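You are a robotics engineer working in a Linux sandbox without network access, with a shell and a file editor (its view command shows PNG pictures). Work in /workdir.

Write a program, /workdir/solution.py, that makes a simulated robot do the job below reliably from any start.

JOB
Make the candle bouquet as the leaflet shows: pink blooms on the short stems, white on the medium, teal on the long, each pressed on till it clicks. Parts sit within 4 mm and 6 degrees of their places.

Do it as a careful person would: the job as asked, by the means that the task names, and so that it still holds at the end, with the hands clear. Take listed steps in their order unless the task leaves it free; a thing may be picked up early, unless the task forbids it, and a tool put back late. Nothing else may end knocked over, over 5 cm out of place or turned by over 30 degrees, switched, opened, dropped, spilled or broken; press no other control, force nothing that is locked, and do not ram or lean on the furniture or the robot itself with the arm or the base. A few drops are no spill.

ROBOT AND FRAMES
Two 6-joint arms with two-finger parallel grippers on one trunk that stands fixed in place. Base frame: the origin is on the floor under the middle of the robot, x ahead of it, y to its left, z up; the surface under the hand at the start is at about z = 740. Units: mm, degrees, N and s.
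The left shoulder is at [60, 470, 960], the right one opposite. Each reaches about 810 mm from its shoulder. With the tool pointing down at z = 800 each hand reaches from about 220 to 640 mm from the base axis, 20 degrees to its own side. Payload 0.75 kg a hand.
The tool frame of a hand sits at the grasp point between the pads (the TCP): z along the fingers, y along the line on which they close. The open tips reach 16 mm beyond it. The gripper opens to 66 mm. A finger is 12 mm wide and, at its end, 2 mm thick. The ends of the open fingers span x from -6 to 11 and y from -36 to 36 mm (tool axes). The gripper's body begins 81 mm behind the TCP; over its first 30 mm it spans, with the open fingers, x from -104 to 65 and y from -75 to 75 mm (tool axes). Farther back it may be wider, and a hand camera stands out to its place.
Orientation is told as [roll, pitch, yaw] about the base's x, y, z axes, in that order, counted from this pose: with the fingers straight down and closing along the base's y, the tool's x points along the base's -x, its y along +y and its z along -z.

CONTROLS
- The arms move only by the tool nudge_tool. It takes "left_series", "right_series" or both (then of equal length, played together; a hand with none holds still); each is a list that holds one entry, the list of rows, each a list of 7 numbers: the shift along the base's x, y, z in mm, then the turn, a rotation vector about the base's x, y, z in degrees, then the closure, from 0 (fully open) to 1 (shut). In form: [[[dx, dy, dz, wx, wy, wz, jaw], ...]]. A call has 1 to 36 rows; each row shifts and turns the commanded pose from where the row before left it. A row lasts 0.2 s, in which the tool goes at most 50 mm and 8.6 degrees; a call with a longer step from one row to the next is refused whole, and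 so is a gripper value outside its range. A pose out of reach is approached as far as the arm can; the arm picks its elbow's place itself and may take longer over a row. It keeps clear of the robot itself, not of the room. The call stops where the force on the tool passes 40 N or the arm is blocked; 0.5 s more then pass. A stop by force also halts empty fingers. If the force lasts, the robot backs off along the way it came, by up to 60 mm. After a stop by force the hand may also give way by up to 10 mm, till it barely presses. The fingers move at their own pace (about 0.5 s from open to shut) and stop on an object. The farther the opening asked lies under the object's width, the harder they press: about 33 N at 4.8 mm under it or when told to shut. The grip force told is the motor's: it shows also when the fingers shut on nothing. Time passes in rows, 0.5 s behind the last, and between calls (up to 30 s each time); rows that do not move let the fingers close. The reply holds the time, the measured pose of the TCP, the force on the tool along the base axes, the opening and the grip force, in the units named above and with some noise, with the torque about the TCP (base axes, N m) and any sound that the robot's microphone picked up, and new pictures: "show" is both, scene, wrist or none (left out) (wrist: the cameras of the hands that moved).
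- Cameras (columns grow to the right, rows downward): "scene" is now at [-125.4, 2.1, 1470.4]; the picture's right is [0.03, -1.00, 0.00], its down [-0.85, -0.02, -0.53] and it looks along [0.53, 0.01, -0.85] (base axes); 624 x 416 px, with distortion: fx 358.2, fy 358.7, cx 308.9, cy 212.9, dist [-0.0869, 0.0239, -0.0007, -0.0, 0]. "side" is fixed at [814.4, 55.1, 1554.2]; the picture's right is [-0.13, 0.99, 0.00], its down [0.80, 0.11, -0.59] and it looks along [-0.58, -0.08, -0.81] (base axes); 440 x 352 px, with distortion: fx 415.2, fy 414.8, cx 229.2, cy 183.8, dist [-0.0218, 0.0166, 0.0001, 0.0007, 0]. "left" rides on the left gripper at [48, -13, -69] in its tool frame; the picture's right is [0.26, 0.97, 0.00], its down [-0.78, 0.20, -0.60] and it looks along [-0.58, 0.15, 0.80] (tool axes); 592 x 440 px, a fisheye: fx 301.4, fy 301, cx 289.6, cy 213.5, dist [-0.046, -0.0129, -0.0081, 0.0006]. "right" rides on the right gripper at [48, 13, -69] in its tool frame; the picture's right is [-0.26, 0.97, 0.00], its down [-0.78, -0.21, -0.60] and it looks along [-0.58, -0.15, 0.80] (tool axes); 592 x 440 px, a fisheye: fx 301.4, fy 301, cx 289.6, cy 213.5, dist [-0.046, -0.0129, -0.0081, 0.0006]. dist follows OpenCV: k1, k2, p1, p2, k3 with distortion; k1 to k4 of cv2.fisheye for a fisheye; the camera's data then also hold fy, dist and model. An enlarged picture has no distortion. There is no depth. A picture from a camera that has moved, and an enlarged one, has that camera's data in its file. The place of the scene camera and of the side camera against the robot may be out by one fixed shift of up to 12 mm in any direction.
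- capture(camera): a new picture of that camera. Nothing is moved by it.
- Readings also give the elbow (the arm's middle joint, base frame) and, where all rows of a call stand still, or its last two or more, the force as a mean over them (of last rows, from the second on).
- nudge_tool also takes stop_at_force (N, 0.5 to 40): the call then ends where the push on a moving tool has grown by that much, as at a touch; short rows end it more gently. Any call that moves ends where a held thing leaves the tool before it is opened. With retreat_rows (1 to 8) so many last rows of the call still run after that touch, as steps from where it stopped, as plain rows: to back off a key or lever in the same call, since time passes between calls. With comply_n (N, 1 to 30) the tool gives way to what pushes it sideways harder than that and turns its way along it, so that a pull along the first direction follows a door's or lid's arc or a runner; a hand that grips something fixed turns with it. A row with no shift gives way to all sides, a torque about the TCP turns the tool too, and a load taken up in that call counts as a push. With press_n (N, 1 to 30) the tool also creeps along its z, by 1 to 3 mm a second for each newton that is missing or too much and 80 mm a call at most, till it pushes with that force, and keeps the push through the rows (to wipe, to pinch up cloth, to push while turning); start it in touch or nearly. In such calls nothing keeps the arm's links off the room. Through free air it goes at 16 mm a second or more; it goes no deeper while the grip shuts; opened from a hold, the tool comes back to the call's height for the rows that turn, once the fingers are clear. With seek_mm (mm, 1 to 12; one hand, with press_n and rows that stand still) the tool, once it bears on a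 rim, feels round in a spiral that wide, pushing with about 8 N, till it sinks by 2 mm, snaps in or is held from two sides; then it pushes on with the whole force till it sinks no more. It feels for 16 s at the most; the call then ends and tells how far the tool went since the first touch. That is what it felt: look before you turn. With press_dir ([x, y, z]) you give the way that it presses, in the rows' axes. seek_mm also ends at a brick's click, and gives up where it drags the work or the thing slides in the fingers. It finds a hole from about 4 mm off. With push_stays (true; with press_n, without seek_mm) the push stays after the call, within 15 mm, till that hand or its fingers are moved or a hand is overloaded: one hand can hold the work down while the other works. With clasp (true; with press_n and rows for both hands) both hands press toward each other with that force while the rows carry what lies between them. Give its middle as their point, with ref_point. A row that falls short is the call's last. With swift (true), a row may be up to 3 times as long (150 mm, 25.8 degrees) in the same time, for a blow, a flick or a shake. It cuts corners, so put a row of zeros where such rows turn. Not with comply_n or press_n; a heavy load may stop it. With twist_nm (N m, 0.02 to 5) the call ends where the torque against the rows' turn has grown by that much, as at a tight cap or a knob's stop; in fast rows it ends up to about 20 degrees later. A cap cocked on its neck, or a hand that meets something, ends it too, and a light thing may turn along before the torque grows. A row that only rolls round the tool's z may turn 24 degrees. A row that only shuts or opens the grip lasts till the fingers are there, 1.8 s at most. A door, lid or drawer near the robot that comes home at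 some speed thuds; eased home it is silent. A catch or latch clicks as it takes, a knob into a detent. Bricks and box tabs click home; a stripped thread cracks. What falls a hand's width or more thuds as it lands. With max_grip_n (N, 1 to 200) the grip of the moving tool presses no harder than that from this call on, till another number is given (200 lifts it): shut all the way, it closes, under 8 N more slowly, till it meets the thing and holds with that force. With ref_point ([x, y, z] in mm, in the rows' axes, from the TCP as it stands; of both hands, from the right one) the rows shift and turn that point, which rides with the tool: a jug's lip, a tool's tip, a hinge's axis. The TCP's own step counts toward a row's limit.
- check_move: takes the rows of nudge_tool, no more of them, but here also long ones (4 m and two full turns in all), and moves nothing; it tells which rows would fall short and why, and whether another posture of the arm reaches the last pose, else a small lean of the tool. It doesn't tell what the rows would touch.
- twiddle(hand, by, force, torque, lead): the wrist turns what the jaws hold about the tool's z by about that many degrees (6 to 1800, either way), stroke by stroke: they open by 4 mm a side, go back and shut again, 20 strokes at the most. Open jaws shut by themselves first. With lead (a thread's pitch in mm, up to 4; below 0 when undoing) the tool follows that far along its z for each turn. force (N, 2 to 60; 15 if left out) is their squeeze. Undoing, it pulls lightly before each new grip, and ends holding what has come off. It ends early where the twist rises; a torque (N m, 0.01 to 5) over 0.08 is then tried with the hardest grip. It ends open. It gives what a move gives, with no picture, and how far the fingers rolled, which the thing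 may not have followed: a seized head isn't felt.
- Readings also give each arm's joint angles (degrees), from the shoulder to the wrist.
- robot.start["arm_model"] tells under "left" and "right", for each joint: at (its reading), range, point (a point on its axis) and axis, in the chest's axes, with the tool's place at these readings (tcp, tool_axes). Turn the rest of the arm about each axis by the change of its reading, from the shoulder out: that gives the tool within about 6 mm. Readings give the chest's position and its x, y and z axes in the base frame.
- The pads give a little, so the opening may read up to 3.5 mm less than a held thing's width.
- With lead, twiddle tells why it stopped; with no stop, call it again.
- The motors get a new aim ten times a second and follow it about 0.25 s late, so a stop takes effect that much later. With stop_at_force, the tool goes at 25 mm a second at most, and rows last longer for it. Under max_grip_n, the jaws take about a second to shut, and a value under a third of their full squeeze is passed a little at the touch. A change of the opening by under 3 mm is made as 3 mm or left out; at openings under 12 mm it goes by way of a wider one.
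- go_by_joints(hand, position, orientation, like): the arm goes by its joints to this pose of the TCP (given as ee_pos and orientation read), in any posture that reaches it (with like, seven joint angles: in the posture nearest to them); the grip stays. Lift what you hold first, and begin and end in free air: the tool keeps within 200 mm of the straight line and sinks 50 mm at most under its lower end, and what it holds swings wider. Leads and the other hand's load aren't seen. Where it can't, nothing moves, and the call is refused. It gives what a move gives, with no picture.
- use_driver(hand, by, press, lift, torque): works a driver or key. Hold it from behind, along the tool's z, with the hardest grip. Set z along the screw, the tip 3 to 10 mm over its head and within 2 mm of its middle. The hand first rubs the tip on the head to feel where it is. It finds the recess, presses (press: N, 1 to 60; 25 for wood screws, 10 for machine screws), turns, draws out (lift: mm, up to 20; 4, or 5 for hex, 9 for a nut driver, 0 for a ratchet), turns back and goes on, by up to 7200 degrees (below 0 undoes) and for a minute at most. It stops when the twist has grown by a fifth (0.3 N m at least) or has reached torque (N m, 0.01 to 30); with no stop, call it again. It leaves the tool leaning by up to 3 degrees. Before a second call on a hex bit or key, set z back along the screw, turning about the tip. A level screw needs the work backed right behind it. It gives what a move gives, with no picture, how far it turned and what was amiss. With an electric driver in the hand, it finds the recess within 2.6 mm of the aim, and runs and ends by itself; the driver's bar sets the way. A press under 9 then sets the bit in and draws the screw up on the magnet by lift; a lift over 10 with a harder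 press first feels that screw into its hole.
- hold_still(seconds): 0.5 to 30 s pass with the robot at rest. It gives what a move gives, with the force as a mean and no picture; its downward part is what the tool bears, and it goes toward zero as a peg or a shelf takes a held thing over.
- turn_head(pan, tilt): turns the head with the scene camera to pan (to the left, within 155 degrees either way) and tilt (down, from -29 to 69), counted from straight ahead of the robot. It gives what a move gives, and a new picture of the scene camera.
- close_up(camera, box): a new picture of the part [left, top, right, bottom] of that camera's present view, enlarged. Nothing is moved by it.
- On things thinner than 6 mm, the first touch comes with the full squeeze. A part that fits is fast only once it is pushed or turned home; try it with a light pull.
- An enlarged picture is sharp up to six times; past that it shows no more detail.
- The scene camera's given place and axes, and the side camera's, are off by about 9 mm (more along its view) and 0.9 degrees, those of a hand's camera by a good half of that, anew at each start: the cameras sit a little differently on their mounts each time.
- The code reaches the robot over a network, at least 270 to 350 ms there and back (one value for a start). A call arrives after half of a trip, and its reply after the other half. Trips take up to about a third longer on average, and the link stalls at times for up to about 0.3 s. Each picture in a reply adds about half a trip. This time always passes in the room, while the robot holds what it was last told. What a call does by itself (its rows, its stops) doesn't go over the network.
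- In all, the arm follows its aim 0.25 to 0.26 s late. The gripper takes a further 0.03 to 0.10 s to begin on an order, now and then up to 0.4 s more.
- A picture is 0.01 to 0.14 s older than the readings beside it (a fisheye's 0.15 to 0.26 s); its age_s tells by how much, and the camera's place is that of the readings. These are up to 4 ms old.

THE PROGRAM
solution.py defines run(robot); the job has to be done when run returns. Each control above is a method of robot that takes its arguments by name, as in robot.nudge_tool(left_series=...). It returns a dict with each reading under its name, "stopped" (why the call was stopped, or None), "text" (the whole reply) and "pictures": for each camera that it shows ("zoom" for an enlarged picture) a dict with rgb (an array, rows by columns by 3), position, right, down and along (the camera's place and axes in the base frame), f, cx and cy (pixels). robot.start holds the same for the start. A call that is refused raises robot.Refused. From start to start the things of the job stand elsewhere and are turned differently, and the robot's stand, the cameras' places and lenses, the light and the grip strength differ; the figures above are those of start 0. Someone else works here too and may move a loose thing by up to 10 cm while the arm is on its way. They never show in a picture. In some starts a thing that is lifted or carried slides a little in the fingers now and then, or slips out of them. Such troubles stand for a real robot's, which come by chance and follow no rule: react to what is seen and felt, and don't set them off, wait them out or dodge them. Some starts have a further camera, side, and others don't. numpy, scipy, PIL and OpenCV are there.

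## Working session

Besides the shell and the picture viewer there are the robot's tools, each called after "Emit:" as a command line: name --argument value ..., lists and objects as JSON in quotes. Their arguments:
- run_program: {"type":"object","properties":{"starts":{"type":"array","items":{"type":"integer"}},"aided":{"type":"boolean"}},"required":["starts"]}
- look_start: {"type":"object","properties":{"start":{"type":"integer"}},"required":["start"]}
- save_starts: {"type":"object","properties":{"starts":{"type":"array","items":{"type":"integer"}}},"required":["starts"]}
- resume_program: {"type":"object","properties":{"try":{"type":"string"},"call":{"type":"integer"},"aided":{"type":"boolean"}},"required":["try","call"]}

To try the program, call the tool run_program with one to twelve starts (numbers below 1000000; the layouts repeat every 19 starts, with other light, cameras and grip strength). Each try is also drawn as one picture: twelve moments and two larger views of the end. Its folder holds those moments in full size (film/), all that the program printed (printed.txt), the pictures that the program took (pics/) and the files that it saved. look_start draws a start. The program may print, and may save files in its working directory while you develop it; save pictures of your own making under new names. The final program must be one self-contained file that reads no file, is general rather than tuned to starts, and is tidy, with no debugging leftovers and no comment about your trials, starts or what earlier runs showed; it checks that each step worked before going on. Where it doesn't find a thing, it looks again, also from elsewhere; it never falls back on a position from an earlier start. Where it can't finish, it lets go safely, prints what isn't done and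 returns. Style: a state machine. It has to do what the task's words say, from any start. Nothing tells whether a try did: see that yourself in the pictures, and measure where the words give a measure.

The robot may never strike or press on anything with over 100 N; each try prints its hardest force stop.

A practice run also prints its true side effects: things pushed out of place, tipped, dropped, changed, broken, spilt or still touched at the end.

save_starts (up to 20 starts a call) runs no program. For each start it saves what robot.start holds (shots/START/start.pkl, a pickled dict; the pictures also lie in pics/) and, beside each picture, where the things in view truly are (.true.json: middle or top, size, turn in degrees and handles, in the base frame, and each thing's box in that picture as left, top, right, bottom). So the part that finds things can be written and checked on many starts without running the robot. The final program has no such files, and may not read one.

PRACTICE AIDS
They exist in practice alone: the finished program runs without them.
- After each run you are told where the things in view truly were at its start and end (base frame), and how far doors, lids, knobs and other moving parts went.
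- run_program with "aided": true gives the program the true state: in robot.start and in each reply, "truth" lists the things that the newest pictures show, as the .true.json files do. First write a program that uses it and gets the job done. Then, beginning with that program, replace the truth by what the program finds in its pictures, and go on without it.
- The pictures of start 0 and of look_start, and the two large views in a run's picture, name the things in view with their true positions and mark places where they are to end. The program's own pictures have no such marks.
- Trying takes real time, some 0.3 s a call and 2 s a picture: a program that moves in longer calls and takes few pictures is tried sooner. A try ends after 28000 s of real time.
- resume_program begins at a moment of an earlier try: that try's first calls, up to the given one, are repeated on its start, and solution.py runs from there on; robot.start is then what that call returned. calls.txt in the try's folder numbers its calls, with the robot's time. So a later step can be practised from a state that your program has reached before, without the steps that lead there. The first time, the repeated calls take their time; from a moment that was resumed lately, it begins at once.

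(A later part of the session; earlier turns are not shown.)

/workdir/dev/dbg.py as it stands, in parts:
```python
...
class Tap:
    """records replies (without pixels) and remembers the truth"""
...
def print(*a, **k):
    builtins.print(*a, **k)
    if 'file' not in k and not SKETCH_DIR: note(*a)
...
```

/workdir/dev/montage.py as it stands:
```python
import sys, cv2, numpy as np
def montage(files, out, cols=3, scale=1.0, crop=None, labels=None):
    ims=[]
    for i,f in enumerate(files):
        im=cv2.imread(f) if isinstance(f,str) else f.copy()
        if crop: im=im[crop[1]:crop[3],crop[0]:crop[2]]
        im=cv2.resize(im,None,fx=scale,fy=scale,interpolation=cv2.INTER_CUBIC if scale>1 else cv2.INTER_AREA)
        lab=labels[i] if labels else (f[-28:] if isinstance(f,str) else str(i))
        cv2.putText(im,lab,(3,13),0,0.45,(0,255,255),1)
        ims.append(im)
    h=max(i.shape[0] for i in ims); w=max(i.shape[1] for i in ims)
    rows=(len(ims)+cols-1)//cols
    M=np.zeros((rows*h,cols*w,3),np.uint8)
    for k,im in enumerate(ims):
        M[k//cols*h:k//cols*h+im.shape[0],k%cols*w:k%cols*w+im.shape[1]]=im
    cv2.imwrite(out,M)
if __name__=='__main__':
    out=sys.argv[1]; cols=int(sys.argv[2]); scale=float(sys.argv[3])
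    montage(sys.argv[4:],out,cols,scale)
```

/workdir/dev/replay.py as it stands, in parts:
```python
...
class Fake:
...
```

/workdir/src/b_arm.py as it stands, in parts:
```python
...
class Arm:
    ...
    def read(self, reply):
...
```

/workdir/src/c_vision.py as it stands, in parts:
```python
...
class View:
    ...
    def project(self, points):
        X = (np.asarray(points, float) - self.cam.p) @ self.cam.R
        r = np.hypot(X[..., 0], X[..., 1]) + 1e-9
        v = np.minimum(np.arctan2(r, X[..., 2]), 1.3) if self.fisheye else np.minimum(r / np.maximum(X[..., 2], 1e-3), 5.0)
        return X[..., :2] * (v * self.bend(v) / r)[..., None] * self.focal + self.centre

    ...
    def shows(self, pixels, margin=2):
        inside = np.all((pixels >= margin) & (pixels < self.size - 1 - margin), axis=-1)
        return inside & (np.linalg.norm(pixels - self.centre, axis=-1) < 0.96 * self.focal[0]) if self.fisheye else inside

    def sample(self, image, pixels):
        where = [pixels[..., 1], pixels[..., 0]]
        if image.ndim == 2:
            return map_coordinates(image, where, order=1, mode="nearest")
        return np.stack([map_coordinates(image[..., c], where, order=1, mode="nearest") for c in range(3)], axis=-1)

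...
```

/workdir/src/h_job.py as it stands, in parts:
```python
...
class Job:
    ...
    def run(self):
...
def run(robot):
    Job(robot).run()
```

```bash
cd /workdir && cat src/h_job.py; cat dev/dbg.py dev/build.sh dev/replay.py dev/an2.py dev/pic.py dev/plantest.py
```

```text
# ---------------------------------------------------------------- the job

PARK = {hand: inverse(hand, Pose([300, 400 * SIDE[hand], 1050], attitude(-20 * SIDE[hand], 0))) for hand in HANDS}
GRIP_WIDTHS = {"stem": (2.5, 9.0), "bloom": (35.0, 49.0)}
PRESS_FORCES = np.arange(4.0, 45.0, 3.0)
HARDEST_PRESS = 34.0
MOST_TROUBLES = 14


class State(enum.Enum):
    PREPARE = enum.auto()
    SURVEY = enum.auto()
    PLAN = enum.auto()
    FETCH = enum.auto()
    PLANT = enum.auto()
    CROWN = enum.auto()
    SET_DOWN = enum.auto()
    RECOVER = enum.auto()
    GIVE_UP = enum.auto()
    DONE = enum.auto()


class Job:
    """The state machine: each state is the method of its name and returns the next state."""

    def __init__(self, robot):
        self.robot, self.head, self.table = robot, Head(robot), Table()
        self.hands = {name: Hand(robot, name) for name in HANDS}
        self.steps = self.move = self.origin = None
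        self.prepared, self.troubles, self.dislike = False, 0, {}

    def run(self):
        state = State.PREPARE
        while state is not State.DONE:
            try:
                note("==", state.name)  # DBG
                state = getattr(self, state.name.lower())()
            except Trouble as trouble:
                print("Trouble:", trouble)
                self.troubles += 1
                state = State.RECOVER if self.troubles < MOST_TROUBLES else State.GIVE_UP

    # ---- getting about

    def travel(self, hand, q):
        other = self.hands[OTHER[hand.name]]
        solids = self.table.solids() + arm_solids(other.name, other.pose)
        for stop in plan_route(hand.name, hand.q, q, hand.spheres(), solids):
            hand.swing(stop)

    def travel_to(self, hand, tool):
        goal = hand.reading_for(tool)
        self.travel(hand, inverse(hand.name, goal if reaches(hand.name, goal) else tool))

    def park(self):
        for hand in sorted(self.hands.values(), key=lambda hand: hand.part is not None):
            if np.abs(hand.q - PARK[hand.name]).max() > 4:
                self.travel(hand, PARK[hand.name])

    def check_hold(self, hand):
        least, most = GRIP_WIDTHS["stem" if hand.part in STEM_LENGTH else "bloom"]
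        if not least < hand.width < most:
            raise Trouble(f"the {hand.name} hand doesn't hold the {hand.part} part")

    # ---- states

    def prepare(self):
        """Sets the cameras right: the head's by the planter's level top, the hands' by their fingers, and all to one another."""
        self.park()
        self.head.face()
        seen = self.find_planter_again()
        self.head.correct(seen, standing(seen))
        self.table.planter = standing(seen)
        self.look_over_table()
        offsets = []
        for hand in self.hands.values():
            hand.grip(FULL_OPENING)
            pose = plan_watch(hand.name, self.table.solids(), self.table.planter.p[None], [], margin=55.0)
            if pose is None:
                raise Trouble(f"the {hand.name} hand finds no place to look at the planter from")
            self.travel_to(hand, pose)
            hand.calibrate()
            seen = fit_planter(hand.zoom(around(self.table.planter.p, 120, -60, 10)), self.table.planter, self.table.free_holes(), 60, 3.0)
            if seen is None or not hand.calibrated:
                raise Trouble(f"the {hand.name} hand's camera doesn't show its fingers and the planter clearly")
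            offsets.append((hand.level_by(seen).p - self.table.planter.p) * [1, 1, 0])
            note("offset", hand.name, seen.p - self.table.planter.p, offsets[-1], rotvec(hand.trim))  # DBG
            self.park()
        shift = np.mean(offsets, axis=0)
        self.head.correct(Pose(), Pose(shift))
        self.table.planter, self.table.rack, self.table.loose = self.table.planter.shifted(shift), None, {}
        self.prepared = True
        return State.SURVEY

    def find_planter_again(self):
        """The planter as the head sees it: where it was before, else wherever it stands now."""
        table = self.table
        for search in (False, True):
            guess = find_planter(self.head.panorama()) if search else table.planter
            seen = guess and fit_planter(self.head.zoom(around(guess.p, 100, -60, 10)), guess, table.free_holes(), 14, 1.0)
            if seen:
                turn = azimuth_of(seen.R[:, 0]) - azimuth_of((table.planter or seen).R[:, 0])
                return seen @ Pose(R=rot([0, 0, wrap(turn, 90) - turn]))
        raise Trouble("the planter isn't seen")

    def look_over_table(self):
        table, view = self.table, self.head.panorama()
        table.leaflet = find_leaflet(view) or table.leaflet
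        table.rack = table.rack or find_rack(view)
        if table.rack is None:
            raise Trouble("the rack of stems isn't seen")
        covers = table.fixtures()[1:] + table.bouquet()

        def hidden(foot, margin):
            return any(solid.hides(foot + DISC_HEIGHT * UP, self.head.eye, margin) for solid in covers)

        blooms = [(colour, foot) for colour, foot in find_blooms(view) if not hidden(foot, 0)]
        blooms += [(colour, foot) for colour, foot in table.loose.values()
                   if hidden(foot, 14) and all(np.linalg.norm(foot - other) > BLOOM_RADIUS for _, other in blooms)]
        table.loose = dict(enumerate(blooms))
        survey_truth(self)  # DBG

    def survey(self):
        self.park()
        self.table.planter = standing(self.find_planter_again())
        self.look_over_table()
        return State.PLAN

    def plan(self):
        table, eye = self.table, self.head.eye
        if not table.planted:
            self.steps = min((leaflet_steps(diagonal) for diagonal in ([1, 3], [2, 4])), key=lambda steps: plan_cost(plan_steps(table, steps, eye)))
        plan = plan_steps(table, self.steps, eye, self.dislike)
        if not plan:
            print("The bouquet is finished.")
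            return State.DONE
        self.move = self.needed_shift(plan) or plan[0][1]
        if self.move is None:
            raise Trouble(f"no way is found to bring a {plan[0][0]} part to its place")
        note("move", self.move.part, self.move.hand, self.move.source, self.move.hole, self.move.pick.tilt, self.move.pick.azimuth, self.move.place.azimuth, self.move.cost)  # DBG
        return State.FETCH

    def needed_shift(self, plan):
        """A move that gets a bloom out now from where it would be hard to reach when its turn comes."""
        for part, move, table in plan:
            cost = move.cost if move else NO_WAY
            if part not in STEM_LENGTH and cost > 7:
                for source in [move.source] if move else table.sources(part):
                    shift = plan_shift(self.table, source, self.dislike)
                    if shift and shift.cost + 2 < cost:
                        return shift
        return None

    def fetch(self):
        move, hand = self.move, self.hands[self.move.hand]
        part, visit, stem = move.part, move.pick, move.part in STEM_LENGTH
        hand.grip(visit.approach.opening)
        self.travel_to(hand, visit.tool(0))
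        seen = spot_racked_stem(hand, self.table, move.source[1]) if stem else see_bloom(hand, part, visit.approach.foot, 36)
        for station in (1, 2, 2, 2):
            if seen is None:
                raise Trouble(f"the {part} part isn't where it was seen")
            seen = hand.level_by(seen) if stem else seen
            note("station", station, "seen", seen.p, "planned", visit.approach.foot, "miss", visit.tool(station, seen.p).minus(hand.tool), "trim", rotvec(hand.trim))  # DBG
            if np.linalg.norm(visit.tool(station, seen.p).p - hand.tool.p) < 2.0:
                break
            hand.go(visit.tool(station, seen.p), within=2.5 if station == 1 else 1.2, stride=16.0 if station == 1 else 6.0)
            seen = see_stem(hand, part, seen, max(RACK_HEIGHT, STEM_LENGTH[part] - 85)) if stem else see_bloom(hand, part, seen.p, 8)
        if seen is None:
            raise Trouble(f"the {part} part isn't between the fingers")
        hand.grip(0.0)
        held = hand.tool.inv() @ seen
        hand.part, hand.held = part, held.shifted([0, -held([0, 0, grip_height(part)])[1], 0])
        note("width", hand.width)  # DBG
        self.check_hold(hand)
        self.origin = hand.pose @ hand.held
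        self.table.take(move.source)
        hand.line(hand.pose.shifted(visit.approach.stations[3, 1] * UP), 10.0)
        self.check_hold(hand)
        return State.PLANT if stem else State.SET_DOWN if move.hole is None else State.CROWN

    def plant(self):
        move, table, hand = self.move, self.table, self.hands[self.move.hand]
        visit, hole = move.place, move.place.approach.foot
        entry, depth = visit.approach.stations[0, 1], -visit.approach.stations[2, 1]

        def at(height, drift):
            lean = stem_lean(height)
            tool = Pose(R=attitude(visit.azimuth, visit.tilt + lean))
            return hand.bringing(tool, hole + height * UP - drift, rot(-lean * heading(visit.azimuth + 90)) @ UP)

        self.travel_to(hand, at(entry, 0))
        self.check_hold(hand)
        see_held(hand)
        lookout = Lookout(self, hand)
        for height in [h for h in (70.0, 28.0) if h < entry - 25] + [HOVER] * 5:
            lookout.measure()
            miss = hand.load.p + lookout.drift - hole - height * UP
            note("miss", height, miss, angle_between(hand.load.R[:, 2], UP))  # DBG
            if np.linalg.norm(miss[:2]) < 1.1 and abs(miss[2]) < 3 and angle_between(hand.load.R[:, 2], UP) < 1.5:
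                break
            hand.go(at(height, lookout.drift), within=2.5 if height > HOVER else 0.7, stride=10.0)
        if np.linalg.norm(miss[:2]) > 2.5:
            raise Trouble("the stem doesn't come to rest over its hole")
        for height in (-10.0, -depth):
            hand.line(hand.reading_for(at(height, lookout.drift)), 3.0)
            miss = hand.load.p + lookout.drift - hole - height * UP
            note("sink", height, miss, hand.force)  # DBG
            if miss[2] > 5.5 or (height > -depth and not lookout.sees_entered()):
                raise Trouble("the stem doesn't go into its hole")
        self.check_hold(hand)
        self.let_go(hand, visit)
        table.put(move.part, move.hole)
        height = lookout.standing_height()
        if height is None or height > 3:
            raise Trouble("the stem doesn't stand on the bottom of its hole")
        return State.SURVEY

    def let_go(self, hand, visit):
        """Opens the fingers and leaves along the visit's last stations."""
        shift = hand.tool.p - visit.tool(2).p
        hand.grip(visit.approach.opening)
        hand.part = None
        for station in (3, 4):
            hand.line(Pose(hand.reading_for(visit.tool(station)).p + shift, hand.pose.R), 8.0 if station == 3 else 14.0)

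    def crown(self):
        move, table, hand = self.move, self.table, self.hands[self.move.hand]
        visit, kind = move.place, table.planted[move.hole]
        seat_height = STEM_LENGTH[kind] - PEG_LENGTH
        stem = None
        for back in visit.tilt - 30 + np.array([0, 18, -18]):
            self.travel_to(hand, visit.tool(0, visit.approach.foot - back * heading(visit.azimuth)))
            self.check_hold(hand)
            stem = spot_planted_stem(hand, kind, Pose(table.stem_foot(move.hole)))
            if stem:
                break
        if not see_held(hand):
            raise Trouble("the bloom isn't seen well between the fingers")
        for gap in (PEG_LENGTH + 26,) + (PEG_LENGTH + 14,) * 4:
            if stem is None:
                raise Trouble("the stem's top isn't seen")
            stem = hand.level_by(stem)
            goal = hand.bringing(visit.tool(1), stem([0, 0, seat_height]) + gap * UP)
            miss = goal.minus(hand.tool)
            note("miss", gap, miss, "trim", rotvec(hand.trim))  # DBG
            if np.linalg.norm(miss[:2]) < 1.2 and abs(miss[2]) < 3 and np.linalg.norm(miss[3:]) < 2:
                break
            hand.go(goal, within=1.0, stride=10.0)
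            stem = see_stem(hand, kind, stem, seat_height - 45)
        if stem is None:
            raise Trouble("the stem's top isn't seen")
        aim = hand.reading_for(hand.bringing(visit.tool(1), stem([0, 0, seat_height])))
        hand_truth(self, hand, "above")  # DBG
        hand.line(aim.shifted(2 * UP), 3.0)
        self.press(hand, aim)
        self.let_go(hand, visit)
        table.put(move.part, move.hole)
        return State.SURVEY

    def press(self, hand, aim):
        """Presses the held bloom home, harder and harder, till it clicks."""
        hand.sounds = ""
        for force in PRESS_FORCES:
            hand.push(aim, force)
            note("press", force, hand.pose.minus(aim), hand.force, hand.sounds)  # DBG
            blocked = force > 8 and hand.pose.p[2] - aim.p[2] > 6
            if hand.sounds or blocked or np.linalg.norm(hand.force) > HARDEST_PRESS:
                break
        hand.relax()
        if not hand.sounds:
            raise Trouble("the bloom doesn't click home")

    def set_down(self):
        hand, visit = self.hands[self.move.hand], self.move.place
        self.travel_to(hand, visit.tool(0))
        self.check_hold(hand)
        hand.go(hand.bringing(visit.tool(1), visit.approach.foot * [1, 1, 0] + (self.origin.p[2] + 16) * UP))
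        self.lower_onto_table(hand)
        self.let_go(hand, visit)
        return State.SURVEY

    def lower_onto_table(self, hand):
        """Goes down in small steps till the hand no longer follows."""
        lag = 0.0
        for _ in range(16):
            before = hand.pose
            hand.line(before.shifted(-2.5 * UP))
            lag = 0.6 * lag + max(hand.pose.p[2] - before.p[2] + 2.5, 0)
            note("lower", hand.pose.p, lag, hand.force)  # DBG
            if lag > 3.6:
                break

    def recover(self):
        return State.GIVE_UP

    def give_up(self):
        print("Not done.")
        return State.DONE


class Lookout:
    """Watches a held stem over the planter with the other hand's camera and the head's, each judged against the planter."""

    def __init__(self, job, holder):
        self.job, self.holder, self.watcher = job, holder, job.hands[OTHER[holder.name]]
        self.table, self.hole, self.kind = job.table, job.move.place.approach.foot, holder.part
        self.drift, self.spread, self.planters = np.zeros(3), None, {}
        self.shown = min(STEM_GRIP[self.kind] - 16, 75)
        self.take_post([job.head.eye])

    def take_post(self, other_eyes):
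        visit = self.job.move.place
        solids = self.table.solids() + [solid for station in (0, 2, 4) for solid in arm_solids(self.holder.name, visit.tool(station))]
        post = plan_watch(self.watcher.name, solids, self.hole + np.outer([8, 20, 35, 50], UP), other_eyes)
        if post is None:
            raise Trouble(f"the {self.watcher.name} hand finds no place to watch from")
        self.watcher.grip(FULL_OPENING)
        self.job.travel_to(self.watcher, post)
        self.planters.pop(self.watcher, None)

    def views(self, low, high):
        """Pictures of the planter and of the room between two heights over the hole, all in the table's frame."""
        planter, views = self.table.planter, []
        points = np.vstack([around(planter.p, 85, -45, 0), around(self.hole, 25, low, high)])
        for camera, reach, tilt in ((self.job.head, 8, 0.3), (self.watcher, 45, 3.0)):
            known = self.planters.get(camera)
            view = camera.zoom(points if known is None else (known @ planter.inv())(points))
            seen = fit_planter(view, known or planter, self.table.free_holes(), 0 if known else reach, 0.3 if known else tilt)
            if seen is None:
                raise Trouble("the planter isn't where it was seen")
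            self.planters[camera] = seen
            views.append(view.within(seen @ planter.inv()))
        return views

    def measure(self):
        """Updates drift, which leads from the holder's idea of the stem's place to the table's frame."""
        guess = self.holder.load.shifted(self.drift)
        height = guess.p[2] - self.hole[2]
        views = self.views(height - 10, height + 75)
        first = self.spread is None
        shifts = shift_grid(34, 2.0, np.arange(-20, 21, 4)) if first else shift_grid(6, 1.0, (-4, -2, 0, 2, 4))
        guess, match = best_shift(views, stem_outlines(STEM_LENGTH[self.kind], high=42, spacing=3.0), [guess], shifts, gap=2.5)
        fit = fit_stem(views, self.kind, guess, [6, 6, 6, 4, 4, 1] if first else [3, 3, 3, 1.5, 1.5, 1], 0, self.shown, [4, 3, 2, 1.5, 1, 1])
        if fit.share < 0.3:
            raise Trouble("the held stem isn't seen over the planter")
        self.spread = np.sqrt(np.linalg.eigvalsh(fit.covariance[:2, :2]).max())
        self.holder.retrim(turn_onto(self.holder.load.R[:, 2], fit.pose.R[:, 2]))
        self.drift = fit.pose.p - self.holder.load.p
        note("drift", self.drift, "match", match, "spread", self.spread, "trim", rotvec(self.holder.trim))  # DBG
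        stem_truth(self.job, self.kind, fit.pose)  # DBG

    def sees_entered(self):
        """Whether the held stem's shaft runs down into the hole."""
        guess = self.holder.load.shifted(self.drift)
        sunk = self.hole[2] - guess.p[2]
        fit = fit_stem(self.views(0, 60), self.kind, guess, [2, 2, 0.5, 2, 2, 1], sunk + 2, self.shown)
        return fit.share > 0.3 and np.linalg.norm(fit.pose([0, 0, sunk])[:2] - self.hole[:2]) < 2.2

    def standing_height(self):
        """How far the stem that was let go stands above the bottom of its hole; None if it isn't there."""
        length, guess = STEM_LENGTH[self.kind], Pose(self.hole - HOLE_DEPTH * UP)
        views = self.views(0, length)
        found, _ = best_shift(views, stem_outlines(length, length - 30), [guess], shift_grid(4, 1.0, np.arange(-2, 32)), gap=1.5)
        fit = fit_stem(views, self.kind, found, [2, 2, 2, 1.5, 1.5, 1], HOLE_DEPTH + 2)
        return fit.pose.p[2] - guess.p[2] if fit.share > 0.3 else None


def standing(planter):
    """The planter's pose put level on the table."""
    return Pose([*planter.p[:2], TABLE_Z + PLANTER_HEIGHT], rot([0, 0, azimuth_of(planter.R[:, 0])]))


def run(robot):
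    Job(robot).run()


import pickle, os, time, traceback, builtins, sys
np.set_printoptions(precision=2, suppress=True, linewidth=220)
SKETCH_DIR = None
class Tap:
    """records replies (without pixels) and remembers the truth"""
    calls, truth, start, t = 0, [], None, 0
    def __init__(self, robot):
        self.robot, self.log, self.start, self.Refused = robot, [], robot.start, robot.Refused
        self.keep('start', {}, robot.start)
    def keep(self, name, kw, r):
        if 'truth' in r and r['truth']: Tap.truth = r['truth']
        Tap.t = r.get('time_s', Tap.t)
        self.log.append((name, kw, dict(r, pictures={c: {k: v for k, v in p.items() if k != 'rgb'} for c, p in r.get('pictures', {}).items()})))
        if r.get('stopped') or r.get('heard'): note('   reply', name, r.get('stopped'), r.get('heard'))
    def __getattr__(self, name):
        def call(**kw):
            Tap.calls += 1
            try: r = getattr(self.robot, name)(**kw)
            except self.Refused as e:
                self.log.append((name, kw, str(e))); raise
            self.keep(name, kw, r); return r
        return call
def note(*a):
    print(f'[{Tap.calls} {Tap.t:.0f}s]', *[round(float(x), 2) if isinstance(x, (float, np.floating)) else x for x in a], file=sys.stdout if SKETCH_DIR else NOTES_FILE(), flush=True)
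def NOTES_FILE(f=[]):
    if not f: f.append(open('notes.txt', 'w'))
    return f[0]
def print(*a, **k):
    builtins.print(*a, **k)
    if 'file' not in k and not SKETCH_DIR: note(*a)
def sketch(tag, views, pose, outlines_from):
    if SKETCH_DIR:
        for i, v in enumerate(views): cv2.imwrite(f'{SKETCH_DIR}/{Tap.calls:03d}_{tag}{i}.png', draw(v, pose, outlines_from))
def things(word): return [t for t in Tap.truth if t['name'].startswith(word)]
def nearest(word, p):
    return min(things(word), key=lambda t: np.linalg.norm(np.array(t['centre']) - p), default=None)
def survey_truth(job):
    tb = job.table
    note('survey planter', tb.planter.p[:2], round(azimuth_of(tb.planter.R[:, 0]), 1), 'rack', tb.rack.p[:2], round(azimuth_of(tb.rack.R[:, 0])), 'leaflet', tb.leaflet and (tb.leaflet.p[:2], round(azimuth_of(tb.leaflet.R[:, 0]))),
         [(c[0], *f[:2].astype(int).tolist()) for c, f in tb.loose.values()])
    if Tap.truth:
        Tap.world = job.robot.capture(camera='scene')
        out = []
        for w, p in [('planter', tb.planter.p)] + [(k, tb.slot(i) + 60 * UP) for i, k in tb.racked.items()][-1:] + list(tb.loose.values()):
            t = nearest(w, p); out.append((w[:2], t and np.round(p[:2] - t['centre'][:2]).astype(int).tolist()))
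        note('   errors', out)
def stem_truth(job, kind, pose):
    c = pose([0, 0, STEM_LENGTH[kind] / 2]); t, b = nearest(kind, c), nearest('planter', c)
    if t and b: note('   stem error', (c - job.table.planter.p) - (np.array(t['centre']) - b['centre'] - 30 * UP), 'tilt', angle_between(pose.R[:, 2], UP), t['tilt'])
def hand_truth(job, hand, tag):
    if Tap.truth:
        t = nearest(hand.part, hand.load.p); s = nearest(job.table.planted[job.move.hole], hand.load.p)
        if t and s: note('   truth', tag, np.array(t['centre']) - s['centre'], 'tilts', t['tilt'], s['tilt'], 'world err', hand.load([0, 0, 13]) - t['centre'])
_run = run
def run(robot):
    tap = Tap(robot); t0 = time.process_time()
    try: _run(tap)
    except Exception: traceback.print_exc(); print(traceback.format_exc())
    finally:
        print('cpu', round(time.process_time() - t0), 'calls', Tap.calls, 'time', Tap.t)
        if not SKETCH_DIR: pickle.dump(tap.log, open('log.pkl', 'wb'))
#!/bin/bash
cd /workdir
if [ "$1" = final ]; then cat src/*.py | grep -v '# DBG$' > solution.py; else cat src/*.py dev/dbg.py $1 > solution.py; fi
python3 -c "compile(open('solution.py').read(),'s','exec')"
"""replay.py RUNDIR [own]: reruns the program on recorded replies, drawing the fits into /tmp/sk"""
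import sys, os, shutil
exec(open('/workdir/dev/an2.py').read())
d = sys.argv[1]
if len(sys.argv) > 2 and sys.argv[2] == 'own': exec(compile(open(d + '/solution.py').read(), 'solution', 'exec'))
else: exec(compile(open('/workdir/dev/dbg.py').read(), 'dbg', 'exec'))
SKETCH_DIR = '/tmp/sk'; shutil.rmtree(SKETCH_DIR, ignore_errors=True); os.makedirs(SKETCH_DIR)
class End(BaseException): pass
class Fake:
    class Refused(Exception): pass
    def __init__(self):
        self.log = pickle.load(open(d + '/log.pkl', 'rb')); self.i = 0; self.nums = sorted({int(os.path.basename(f).split('_')[0]) for f in glob.glob(d + '/pics/*.png')}); self.start = self.reply('start')
    def reply(self, name):
        if self.i >= len(self.log) or self.log[self.i][0] != name: raise End(f'{self.i} {name}')
        r = self.log[self.i][2]
        if isinstance(r, str): self.i += 1; raise self.Refused(r)
        n = self.nums.pop(0) if r['pictures'] else 0
        for c, p in r['pictures'].items(): p['rgb'] = cv2.imread(f'{d}/pics/{n:03d}_{c}.png')[:, :, ::-1].copy()
        self.i += 1; return r
    def __getattr__(self, name): return lambda **kw: self.reply(name)
try: run(Fake())
except End as e: print('diverged at', e)
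import sys, json, glob, pickle, os
sys.path.insert(0,'/workdir/dev')
for _f in sorted(glob.glob('/workdir/src/*.py')): exec(compile(open(_f).read(),_f,'exec'))
from montage import montage
np.set_printoptions(precision=2, suppress=True, linewidth=200)
def load(f):
    p=json.load(open(f[:-4]+'.json')); p['rgb']=cv2.imread(f)[:,:,::-1].copy()
    for k in ('position','right','down','along'): p[k]=np.array(p[k])
    return p
def draw(view,pose,outlines_from,scale=1,reach=1.0,im=None,gamma=0.7):
    if im is None:
        im=(255*(np.ascontiguousarray(view.picture['rgb'][:,:,::-1])/255.)**gamma).astype(np.uint8)
        im=cv2.resize(im,None,fx=scale,fy=scale,interpolation=cv2.INTER_CUBIC)
    for o in outlines_from(pose.inv()(view.cam.p)):
        if not len(o.points): continue
        e,n,s,f,sh=find_edges(view,pose,o,reach); u=view.project(pose(o.points))
        for a,b,ok in zip(u,e,f):
            if np.abs(a).max()>5000: continue
            good=ok and np.linalg.norm(a-b)<max(1.1,0.25*np.median(s))
            cv2.circle(im,tuple(int(v) for v in np.round((a+.5)*scale-.5)),1,(255,0,255) if good else (0,0,255),-1)
    return im
def rectify(view,pose,xr,zr,k=20):
    # picture of the plane through the thing's axis that faces the camera
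    eye=pose.inv()(view.cam.p); a=unit(np.cross(UP,eye))
    X,Z=np.meshgrid(np.arange(xr[0],xr[1],1/k),np.arange(zr[1],zr[0],-1/k))
    im=view.sample(view.rgb,view.project(pose(X[...,None]*a+Z[...,None]*UP)))
    im=np.ascontiguousarray((255*(im/255)**.6).astype(np.uint8)[:,:,::-1])
    for z in range(int(zr[0]),int(zr[1])):
        y=int((zr[1]-z)*k); cv2.line(im,(0,y),(12 if z%5==0 else 5,y),(0,255,255))
        if z%5==0: cv2.putText(im,str(z),(14,y+4),0,.4,(0,255,255))
    for x in range(int(xr[0]),int(xr[1])):
        u=int((x-xr[0])*k); cv2.line(im,(u,0),(u,12 if x%5==0 else 5),(0,255,255))
    return im
exec(open('/workdir/dev/an2.py').read())
def pic_of(run,call):
    log=pickle.load(open(run+'/log.pkl','rb')); nums=sorted({int(os.path.basename(f).split('_')[0]) for f in glob.glob(run+'/pics/*.png')})
    for i,(n,kw,r) in enumerate(log):
        if isinstance(r,dict) and r['pictures']:
            k=nums.pop(0)
            if i==call:
                c,p=next(iter(r['pictures'].items())); p['rgb']=cv2.imread(f'{run}/pics/{k:03d}_{c}.png')[:,:,::-1].copy(); return p
exec(open('/workdir/dev/an2.py').read())
import time
def table_of(s):
    T={}
    for f in glob.glob(f'/workdir/shots/{s}/pics/*.true.json'):
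        for t in json.load(open(f))['things']: T[(t['name'].split()[0],tuple(t['centre']))]=t
    g=lambda n:sorted([t for k,t in T.items() if k[0]==n],key=lambda t:t['centre'][0])
    tb=Table(); b=g('planter')[0]; tb.planter=Pose([*b['centre'][:2],800],rot([0,0,b['yaw']]))
    tb.rack=Pose([*g('short')[0]['centre'][:2],745])
    if g('bouquet'): l=g('bouquet')[0]; tb.leaflet=Pose([*l['centre'][:2],740],rot([0,0,l['yaw']+90]))@Pose([-96,0,0])
    tb.loose=dict(enumerate((c,np.array([*t['centre'][:2],740.])) for c in ('pink','white','teal') for t in g(c)))
    return tb
eye=np.array([-125,0,1470.])
def one(s):
    tb=table_of(s); t0=time.time(); plan=min((plan_steps(tb,leaflet_steps(d),eye) for d in ([1,3],[2,4])),key=plan_cost); t1=time.time(); out=f'{s} {t1-t0:.0f}s '
    for part,m,state in plan:
        if m is None:
            out+=f'| {part} NONE '
            for src in state.sources(part):
                if src[0]=='loose':
                    k=plan_shift(tb,src); out+=f'[shift {k.hand} {k.pick.tilt} {k.pick.azimuth:.0f} c{k.cost:.0f} {k.place.approach.foot[:2]}]' if k else '[no shift]'
            continue
        out+=f"|{part[0]}{m.hand[0].upper()}{m.pick.tilt:.0f} {m.pick.azimuth:.0f}>{m.place.azimuth:.0f} c{m.cost:.0f}{'d%d'%-m.place.approach.stations[2][1] if part in STEM_LENGTH else ''}"
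        if part in STEM_LENGTH:
            st=copy.deepcopy(state); st.take(m.source)
            w=plan_watch(OTHER[m.hand],st.solids()+[x for k in (0,2,4) for x in arm_solids(m.hand,m.place.tool(k))],m.place.approach.foot+np.outer([8,20,35,50],UP),[eye])
            out+=f" w{azimuth_of(np.cross(w.R[:,1],UP)):.0f}/{angle_between(w.R[:,2],-UP):.0f}" [:0] if w else ' NOWATCH'
    return out
if __name__=='__main__':
    from multiprocessing import Pool
    for o in Pool(os.cpu_count()).map(one,range(19)): print(o)
```

```bash
cd /workdir && tail -40 runs/013_start2/notes.txt | cut -c1-260; grep -n "survey\|errors" runs/013_start2/notes.txt | cut -c1-260
```

```text
[139 246s] miss 35.0 [  8.73  11.05 -13.41  -0.23  -2.05  -0.14] trim [-0.82  1.68  0.36]
[142 251s] stem [-0.85  0.46  0.31  0.72  0.35 -0.  ] 58 0.64 [0.95 0.49 0.3  0.32 0.59 1.  ]
[142 251s] miss 23.0 [ -0.07  -0.68 -12.2    0.68   0.33   0.09] trim [-0.22  1.77 -0.17]
[145 254s] stem [-0.86  2.46  0.5   2.06  0.45 -0.  ] 75 0.71 [0.96 0.33 0.25 0.22 0.61 1.  ]
[145 254s] miss 23.0 [ 0.19 -1.97  0.49  2.31  0.49 -0.18] trim [ 1.25  2.47 -1.5 ]
[149 259s] stem [1.07 0.15 0.7  0.03 0.   0.  ] 75 0.72 [1.   0.37 0.25 0.24 0.63 1.  ]
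[149 259s] miss 23.0 [ 0.59  0.11  1.76  0.19 -0.37  0.21] trim [ 1.27  2.48 -1.52]
[149 259s]    truth above [ 0.  0. 71.] tilts 1 0 world err [-3.6   4.67  5.5 ]
[151 263s] press 4.0 [-2.69 -2.41  2.04 -0.45  0.1   0.25] [-1.62 -2.49  3.31] 
[152 265s] press 7.0 [-0.49 -1.51  1.34  0.25 -0.07  0.33] [-0.26 -0.55  9.62] 
[153 267s] press 10.0 [ 0.01 -1.71  0.94  0.36 -0.12 -0.  ] [-1.07 -1.03 14.46] 
[154 269s] press 13.0 [-0.29 -1.91  0.54  0.19  0.02  0.03] [-2.32 -3.68 16.93] 
[155 270s]    reply nudge_tool None snap
[155 270s] press 16.0 [-0.39 -1.91 -0.06  0.28  0.3  -0.27] [-1.96 -2.45 18.44] snap
[159 277s] == SURVEY
[161 283s] planter [0.01 0.   0.17 0.05 0.02 0.  ] 187 0.99
[163 283s] survey planter [444.98 -52.57] 86.7 rack [357.8 167. ] 0 leaflet (array([646.,  -9.]), -6) [('t', 316, -198), ('w', 402, 58), ('p', 560, 20), ('w', 646, -128), ('w', 576, -58)]
[164 283s]    errors [('pl', [2, 8]), ('lo', [-3, 8]), ('te', [3, 8]), ('wh', [2, 9]), ('pi', [2, 10]), ('wh', [70, -65]), ('wh', [0, 5])]
[164 283s] == PLAN
[164 283s] move pink left ('loose', 2) 2 35.0 -71.99 -58.05 4.12
[164 283s] == FETCH
[169 300s] bloom [ 1.63 -2.68 -2.2  -0.53 -0.88  0.  ] 71 0.97 [0.5  0.9  0.6  0.73 0.73 1.  ]
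[169 300s] station 1 seen [563.47  13.5  752.45] planned [560.  20. 740.] miss [  8.37 -25.6  -32.35   0.57   0.49  -0.44] trim [-5.11 -1.03  2.97]
[172 304s] bloom [ 1.58 -2.51 -1.24 -0.83 -1.36  0.  ] 71 0.97 [0.34 0.55 0.29 0.56 0.57 1.  ]
[172 304s] station 2 seen [560.18  11.75 749.7 ] planned [560.  20. 740.] miss [ -2.42  -2.55 -18.8   -0.33   0.05   0.12] trim [-5.11 -1.03  2.97]
[176 309s] bloom [-1.91  4.05  2.49 -1.11 -1.64 -0.  ] 70 0.96 [0.32 0.52 0.19 0.47 0.48 1.  ]
[176 309s] station 2 seen [559.32  12.19 748.53] planned [560.  20. 740.] miss [ 0.22 -0.01  0.13 -0.21  0.01 -0.13] trim [-5.11 -1.03  2.97]
[177 311s] width 43.9
[178 313s] == CROWN
[182 320s] top match 1.0
[182 320s] stem [ 7.66 -7.56 -7.5  -0.38 -1.76  0.02] 54 0.57 [1.31 1.83 2.14 0.8  0.59 1.  ]
[183 320s] bloom [-0.85  1.3   0.56  2.56  0.71  0.02] 92 0.88 [0.11 0.12 0.08 0.32 0.31 1.  ]
[183 320s] held change [-1.63 -0.02  2.57 -0.59 -2.45  0.46]
[183 320s] miss 35.0 [ 23.79 -39.83 -42.69   2.17   2.79  -0.19] trim [-4.08  0.22  2.18]
[187 327s] stem [-3.18 -0.46  1.22 -0.2   0.96 -0.  ] 20 0.22 [1.46 1.72 2.5  0.7  0.58 1.  ]
[187 327s] Trouble: the stem's top isn't seen
[187 327s] == RECOVER
[187 327s] == GIVE_UP
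[187 327s] Not done.
[187 327s] cpu 45 calls 187 time 326.6
3:[8 9s] survey planter [441.45 -50.95] 86.7 rack [357.8 170. ] 0 leaflet (array([646.,  -9.]), -6) [('w', 574, -52), ('w', 398, 58), ('p', 460, -262), ('t', 312, -198), ('p', 556, 20), ('w', 644, -124)]
4:[9 9s]    errors [('pl', [-2, 10]), ('lo', [-3, 11]), ('wh', [-2, 11]), ('wh', [-2, 9]), ('pi', [0, 10]), ('te', [-1, 8]), ('pi', [-2, 10]), ('wh', [68, -61])]
13:[20 38s] survey planter [445.   -52.57] 86.7 rack [357.8 167. ] 0 leaflet (array([646.,  -9.]), -6) [('w', 578, -54), ('p', 464, -264), ('t', 316, -200), ('w', 402, 58), ('p', 560, 20), ('w', 646, -130)]
14:[21 38s]    errors [('pl', [2, 8]), ('lo', [-3, 8]), ('wh', [2, 9]), ('pi', [4, 8]), ('te', [3, 6]), ('wh', [2, 9]), ('pi', [2, 10]), ('wh', [70, -67])]
59:[64 127s] survey planter [445.03 -52.58] 86.7 rack [357.8 167. ] 0 leaflet (array([646.,  -9.]), -6) [('w', 578, -54), ('p', 464, -264), ('t', 316, -200), ('w', 402, 58), ('p', 560, 20), ('w', 646, -130)]
60:[65 127s]    errors [('pl', [2, 8]), ('lo', [-3, 8]), ('wh', [2, 9]), ('pi', [4, 8]), ('te', [3, 6]), ('wh', [2, 9]), ('pi', [2, 10]), ('wh', [70, -67])]
123:[124 217s] survey planter [444.97 -52.57] 86.7 rack [357.8 167. ] 0 leaflet (array([646.,  -9.]), -6) [('w', 578, -54), ('p', 464, -264), ('t', 316, -198), ('w', 402, 58), ('p', 560, 20), ('w', 646, -130)]
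124:[125 217s]    errors [('pl', [2, 8]), ('lo', [-3, 8]), ('wh', [2, 9]), ('pi', [4, 8]), ('te', [3, 8]), ('wh', [2, 9]), ('pi', [2, 10]), ('wh', [70, -67])]
156:[163 283s] survey planter [444.98 -52.57] 86.7 rack [357.8 167. ] 0 leaflet (array([646.,  -9.]), -6) [('t', 316, -198), ('w', 402, 58), ('p', 560, 20), ('w', 646, -128), ('w', 576, -58)]
157:[164 283s]    errors [('pl', [2, 8]), ('lo', [-3, 8]), ('te', [3, 8]), ('wh', [2, 9]), ('pi', [2, 10]), ('wh', [70, -65]), ('wh', [0, 5])]
```

```bash
cd /workdir && ls runs/013_start2 runs/013_start2/pics | head -80; cat runs/013_start2/printed.txt | tail -20; cat shots/2/pics/000_scene.true.json | head -60
```

```text
runs/013_start2:
calls.txt
film
film.png
log.pkl
notes.txt
pics
printed.txt
solution.py

runs/013_start2/pics:
000_left.json
000_left.png
000_right.json
000_right.png
000_scene.json
000_scene.png
000_side.json
000_side.png
004_scene.json
004_scene.png
005_zoom.json
005_zoom.png
006_zoom.json
006_zoom.png
007_zoom.json
007_zoom.png
008_zoom.json
008_zoom.png
009_zoom.json
009_zoom.png
010_scene.json
010_scene.png
013_left.json
013_left.png
014_zoom.json
014_zoom.png
018_right.json
018_right.png
019_zoom.json
019_zoom.png
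022_zoom.json
022_zoom.png
024_zoom.json
024_zoom.png
025_zoom.json
025_zoom.png
026_scene.json
026_scene.png
031_left.json
031_left.png
033_zoom.json
033_zoom.png
036_zoom.json
036_zoom.png
040_zoom.json
040_zoom.png
047_zoom.json
047_zoom.png
050_zoom.json
050_zoom.png
051_zoom.json
051_zoom.png
056_zoom.json
056_zoom.png
057_zoom.json
057_zoom.png
062_zoom.json
062_zoom.png
063_zoom.json
063_zoom.png
065_zoom.json
065_zoom.png
066_zoom.json
066_zoom.png
072_zoom.json
072_zoom.png
073_zoom.json
073_zoom.png
077_zoom.json
Trouble: the stem's top isn't seen
Not done.
cpu 45 calls 187 time 326.6
{"time_s": 0.0, "things": [{"name": "planter block", "centre": [443.0, -61.0, 770.0], "size": [120.0, 120.0, 60.0], "yaw": 86.0, "tilt": 0, "foot_top_z": [740.0, 800.0], "box": [319, 249, 366, 301]}, {"name": "short stem", "centre": [360.0, 160.0, 792.0], "size": [14.0, 14.0, 94.0], "yaw": -90.0, "tilt": 0, "foot_top_z": [745.0, 839.0], "box": [254, 280, 261, 298]}, {"name": "short stem", "centre": [405.0, 160.0, 792.0], "size": [14.0, 14.0, 94.0], "yaw": -90.0, "tilt": 0, "foot_top_z": [745.0, 839.0], "box": [258, 266, 264, 284]}, {"name": "medium stem", "centre": [449.0, 160.0, 807.0], "size": [14.0, 14.0, 124.0], "yaw": -90.0, "tilt": 1, "foot_top_z": [745.0, 869.0], "box": [258, 246, 266, 271]}, {"name": "medium stem", "centre": [496.0, 161.0, 807.0], "size": [14.0, 14.0, 124.0], "yaw": -90.0, "tilt": 1, "foot_top_z": [745.0, 869.0], "box": [261, 232, 268, 258]}, {"name": "long stem", "centre": [542.0, 159.0, 822.0], "size": [14.0, 14.0, 154.0], "yaw": -90.0, "tilt": 1, "foot_top_z": [745.0, 899.0]}, {"name": "pink bloom candle", "centre": [558.0, 10.0, 753.0], "size": [46.0, 46.0, 26.0], "yaw": -102.0, "tilt": 0, "foot_top_z": [740.0, 766.0], "box": [312, 240, 327, 253]}, {"name":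 "pink bloom candle", "centre": [460.0, -272.0, 753.0], "size": [46.0, 46.0, 26.0], "yaw": 138.0, "tilt": 0, "foot_top_z": [740.0, 766.0], "box": [408, 268, 426, 283]}, {"name": "white bloom candle", "centre": [400.0, 49.0, 753.0], "size": [46.0, 46.0, 26.0], "yaw": 100.0, "tilt": 0, "foot_top_z": [740.0, 766.0], "box": [294, 281, 312, 296]}, {"name": "white bloom candle", "centre": [576.0, -63.0, 753.0], "size": [46.0, 46.0, 26.0], "yaw": 86.0, "tilt": 0, "foot_top_z": [740.0, 766.0], "box": [336, 237, 351, 249]}, {"name": "teal bloom candle", "centre": [313.0, -206.0, 753.0], "size": [46.0, 46.0, 26.0], "yaw": -66.0, "tilt": 0, "foot_top_z": [740.0, 766.0], "box": [392, 313, 411, 330]}]}
```

```bash
cd /workdir && cat runs/013_start2/pics/000_scene.json; python3 dev/montage.py /tmp/m.png 2 1.2 runs/013_start2/pics/007_zoom.png runs/013_start2/pics/008_zoom.png runs/013_start2/pics/181_zoom.png runs/013_start2/pics/182_zoom.png; ls runs/013_start2/pics | tail -12
```

```text
{"position": [-105.8, 6.6, 1495.7], "right": [0.0649, -0.9979, 0.0], "down": [-0.6753, -0.0439, -0.7363], "along": [0.7347, 0.0478, -0.6767], "f": 321.6, "cx": 308.9, "cy": 212.9, "fy": 322.0, "dist": [-0.0869, 0.0239, -0.0007, -0.0, 0], "model": "radial", "age_s": 0.104}196_zoom.json
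196_zoom.png
200_zoom.json
200_zoom.png
204_zoom.json
204_zoom.png
211_zoom.json
211_zoom.png
212_zoom.json
212_zoom.png
216_zoom.json
216_zoom.png[ WARN:0@0.066] global loadsave.cpp:275 findDecoder imread_('runs/013_start2/pics/181_zoom.png'): can't open/read file: check file path/integrity
Traceback (most recent call last):
  File "/workdir/dev/montage.py", line 19, in <module>
    montage(sys.argv[4:],out,cols,scale)
    ~~~~~~~^^^^^^^^^^^^^^^^^^^^^^^^^^^^^
  File "/workdir/dev/montage.py", line 7, in montage
    im=cv2.resize(im,None,fx=scale,fy=scale,interpolation=cv2.INTER_CUBIC if scale>1 else cv2.INTER_AREA)
cv2.error: OpenCV(4.12.0) /io/opencv/modules/imgproc/src/resize.cpp:4208: error: (-215:Assertion failed) !ssize.empty() in function 'resize'
```

```bash
cd /workdir && python3 dev/montage.py /tmp/m.png 2 1.2 runs/013_start2/pics/007_zoom.png runs/013_start2/pics/008_zoom.png runs/013_start2/pics/211_zoom.png runs/013_start2/pics/216_zoom.png
```

```text
(no output)
```

View /tmp/m.png

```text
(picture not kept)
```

```bash
cd /workdir && cat > dev/wb.py <<'EOF'
import sys
src=open('/workdir/dev/replay.py').read().replace("try: run(Fake())","""
_fp=fit_planter
def fit_planter(view, guess, *a):
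    p=_fp(view,guess,*a)
    if p:
        px=view.project(p(np.array([[x,y,0] for x in (-50,-18,18,50) for y in (-50,-18,18,50)])))
        c=np.median(view.sample(view.rgb,px)[view.shows(px)],axis=0)
        builtins.print('WB',Tap.calls,'head' if view.cam.p[2]>1400 else 'left' if view.cam.p[1]>p.p[1] else 'right',c.round(),(c/c[1]).round(3))
    return p
try: run(Fake())""")
exec(src)
EOF
for r in 013_start2 013_start18 013_start5; do echo $r; python3 dev/wb.py runs/$r 2>&1 | grep '^WB' | sort -k3,3 -s | awk 'NR%3==1' | head -14; done
```

```text
013_start2
WB 6 head [177. 169. 163.] [1.05 1.   0.96]
WB 44 head [90. 95. 78.] [0.94 1.   0.82]
WB 58 head [142. 135. 128.] [1.05 1.   0.95]
WB 89 head [174. 166. 160.] [1.05 1.   0.96]
WB 104 head [171. 164. 158.] [1.04 1.   0.96]
WB 118 head [174. 166. 160.] [1.05 1.   0.96]
WB 12 left [202. 190. 179.] [1.06 1.   0.94]
WB 45 right [148. 144. 135.] [1.03 1.   0.94]
WB 59 right [162. 158. 150.] [1.03 1.   0.95]
WB 95 right [191. 188. 181.] [1.01 1.   0.96]
WB 110 right [187. 184. 178.] [1.01 1.   0.96]
013_start18
WB 6 head [203. 193. 190.] [1.06 1.   0.99]
WB 41 head [200. 191. 187.] [1.05 1.   0.98]
WB 53 head [201. 191. 188.] [1.05 1.   0.99]
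WB 80 head [158. 148. 145.] [1.07 1.   0.98]
WB 94 head [153. 144. 140.] [1.06 1.   0.97]
WB 171 head [199. 189. 186.] [1.05 1.   0.98]
WB 198 head [137. 129. 124.] [1.06 1.   0.95]
WB 210 head [154. 145. 142.] [1.06 1.   0.98]
WB 236 head [175. 161. 157.] [1.09 1.   0.98]
WB 246 head [165. 151. 147.] [1.09 1.   0.97]
WB 291 head [190. 173. 170.] [1.1  1.   0.99]
WB 350 head [157. 148. 143.] [1.06 1.   0.96]
WB 360 head [146. 138. 131.] [1.06 1.   0.95]
WB 408 head [164. 152. 146.] [1.08 1.   0.96]
013_start5
WB 6 head [205. 199. 195.] [1.03 1.   0.98]
WB 41 head [167. 162. 157.] [1.03 1.   0.97]
WB 42 left [174. 164. 156.] [1.06 1.   0.95]
```

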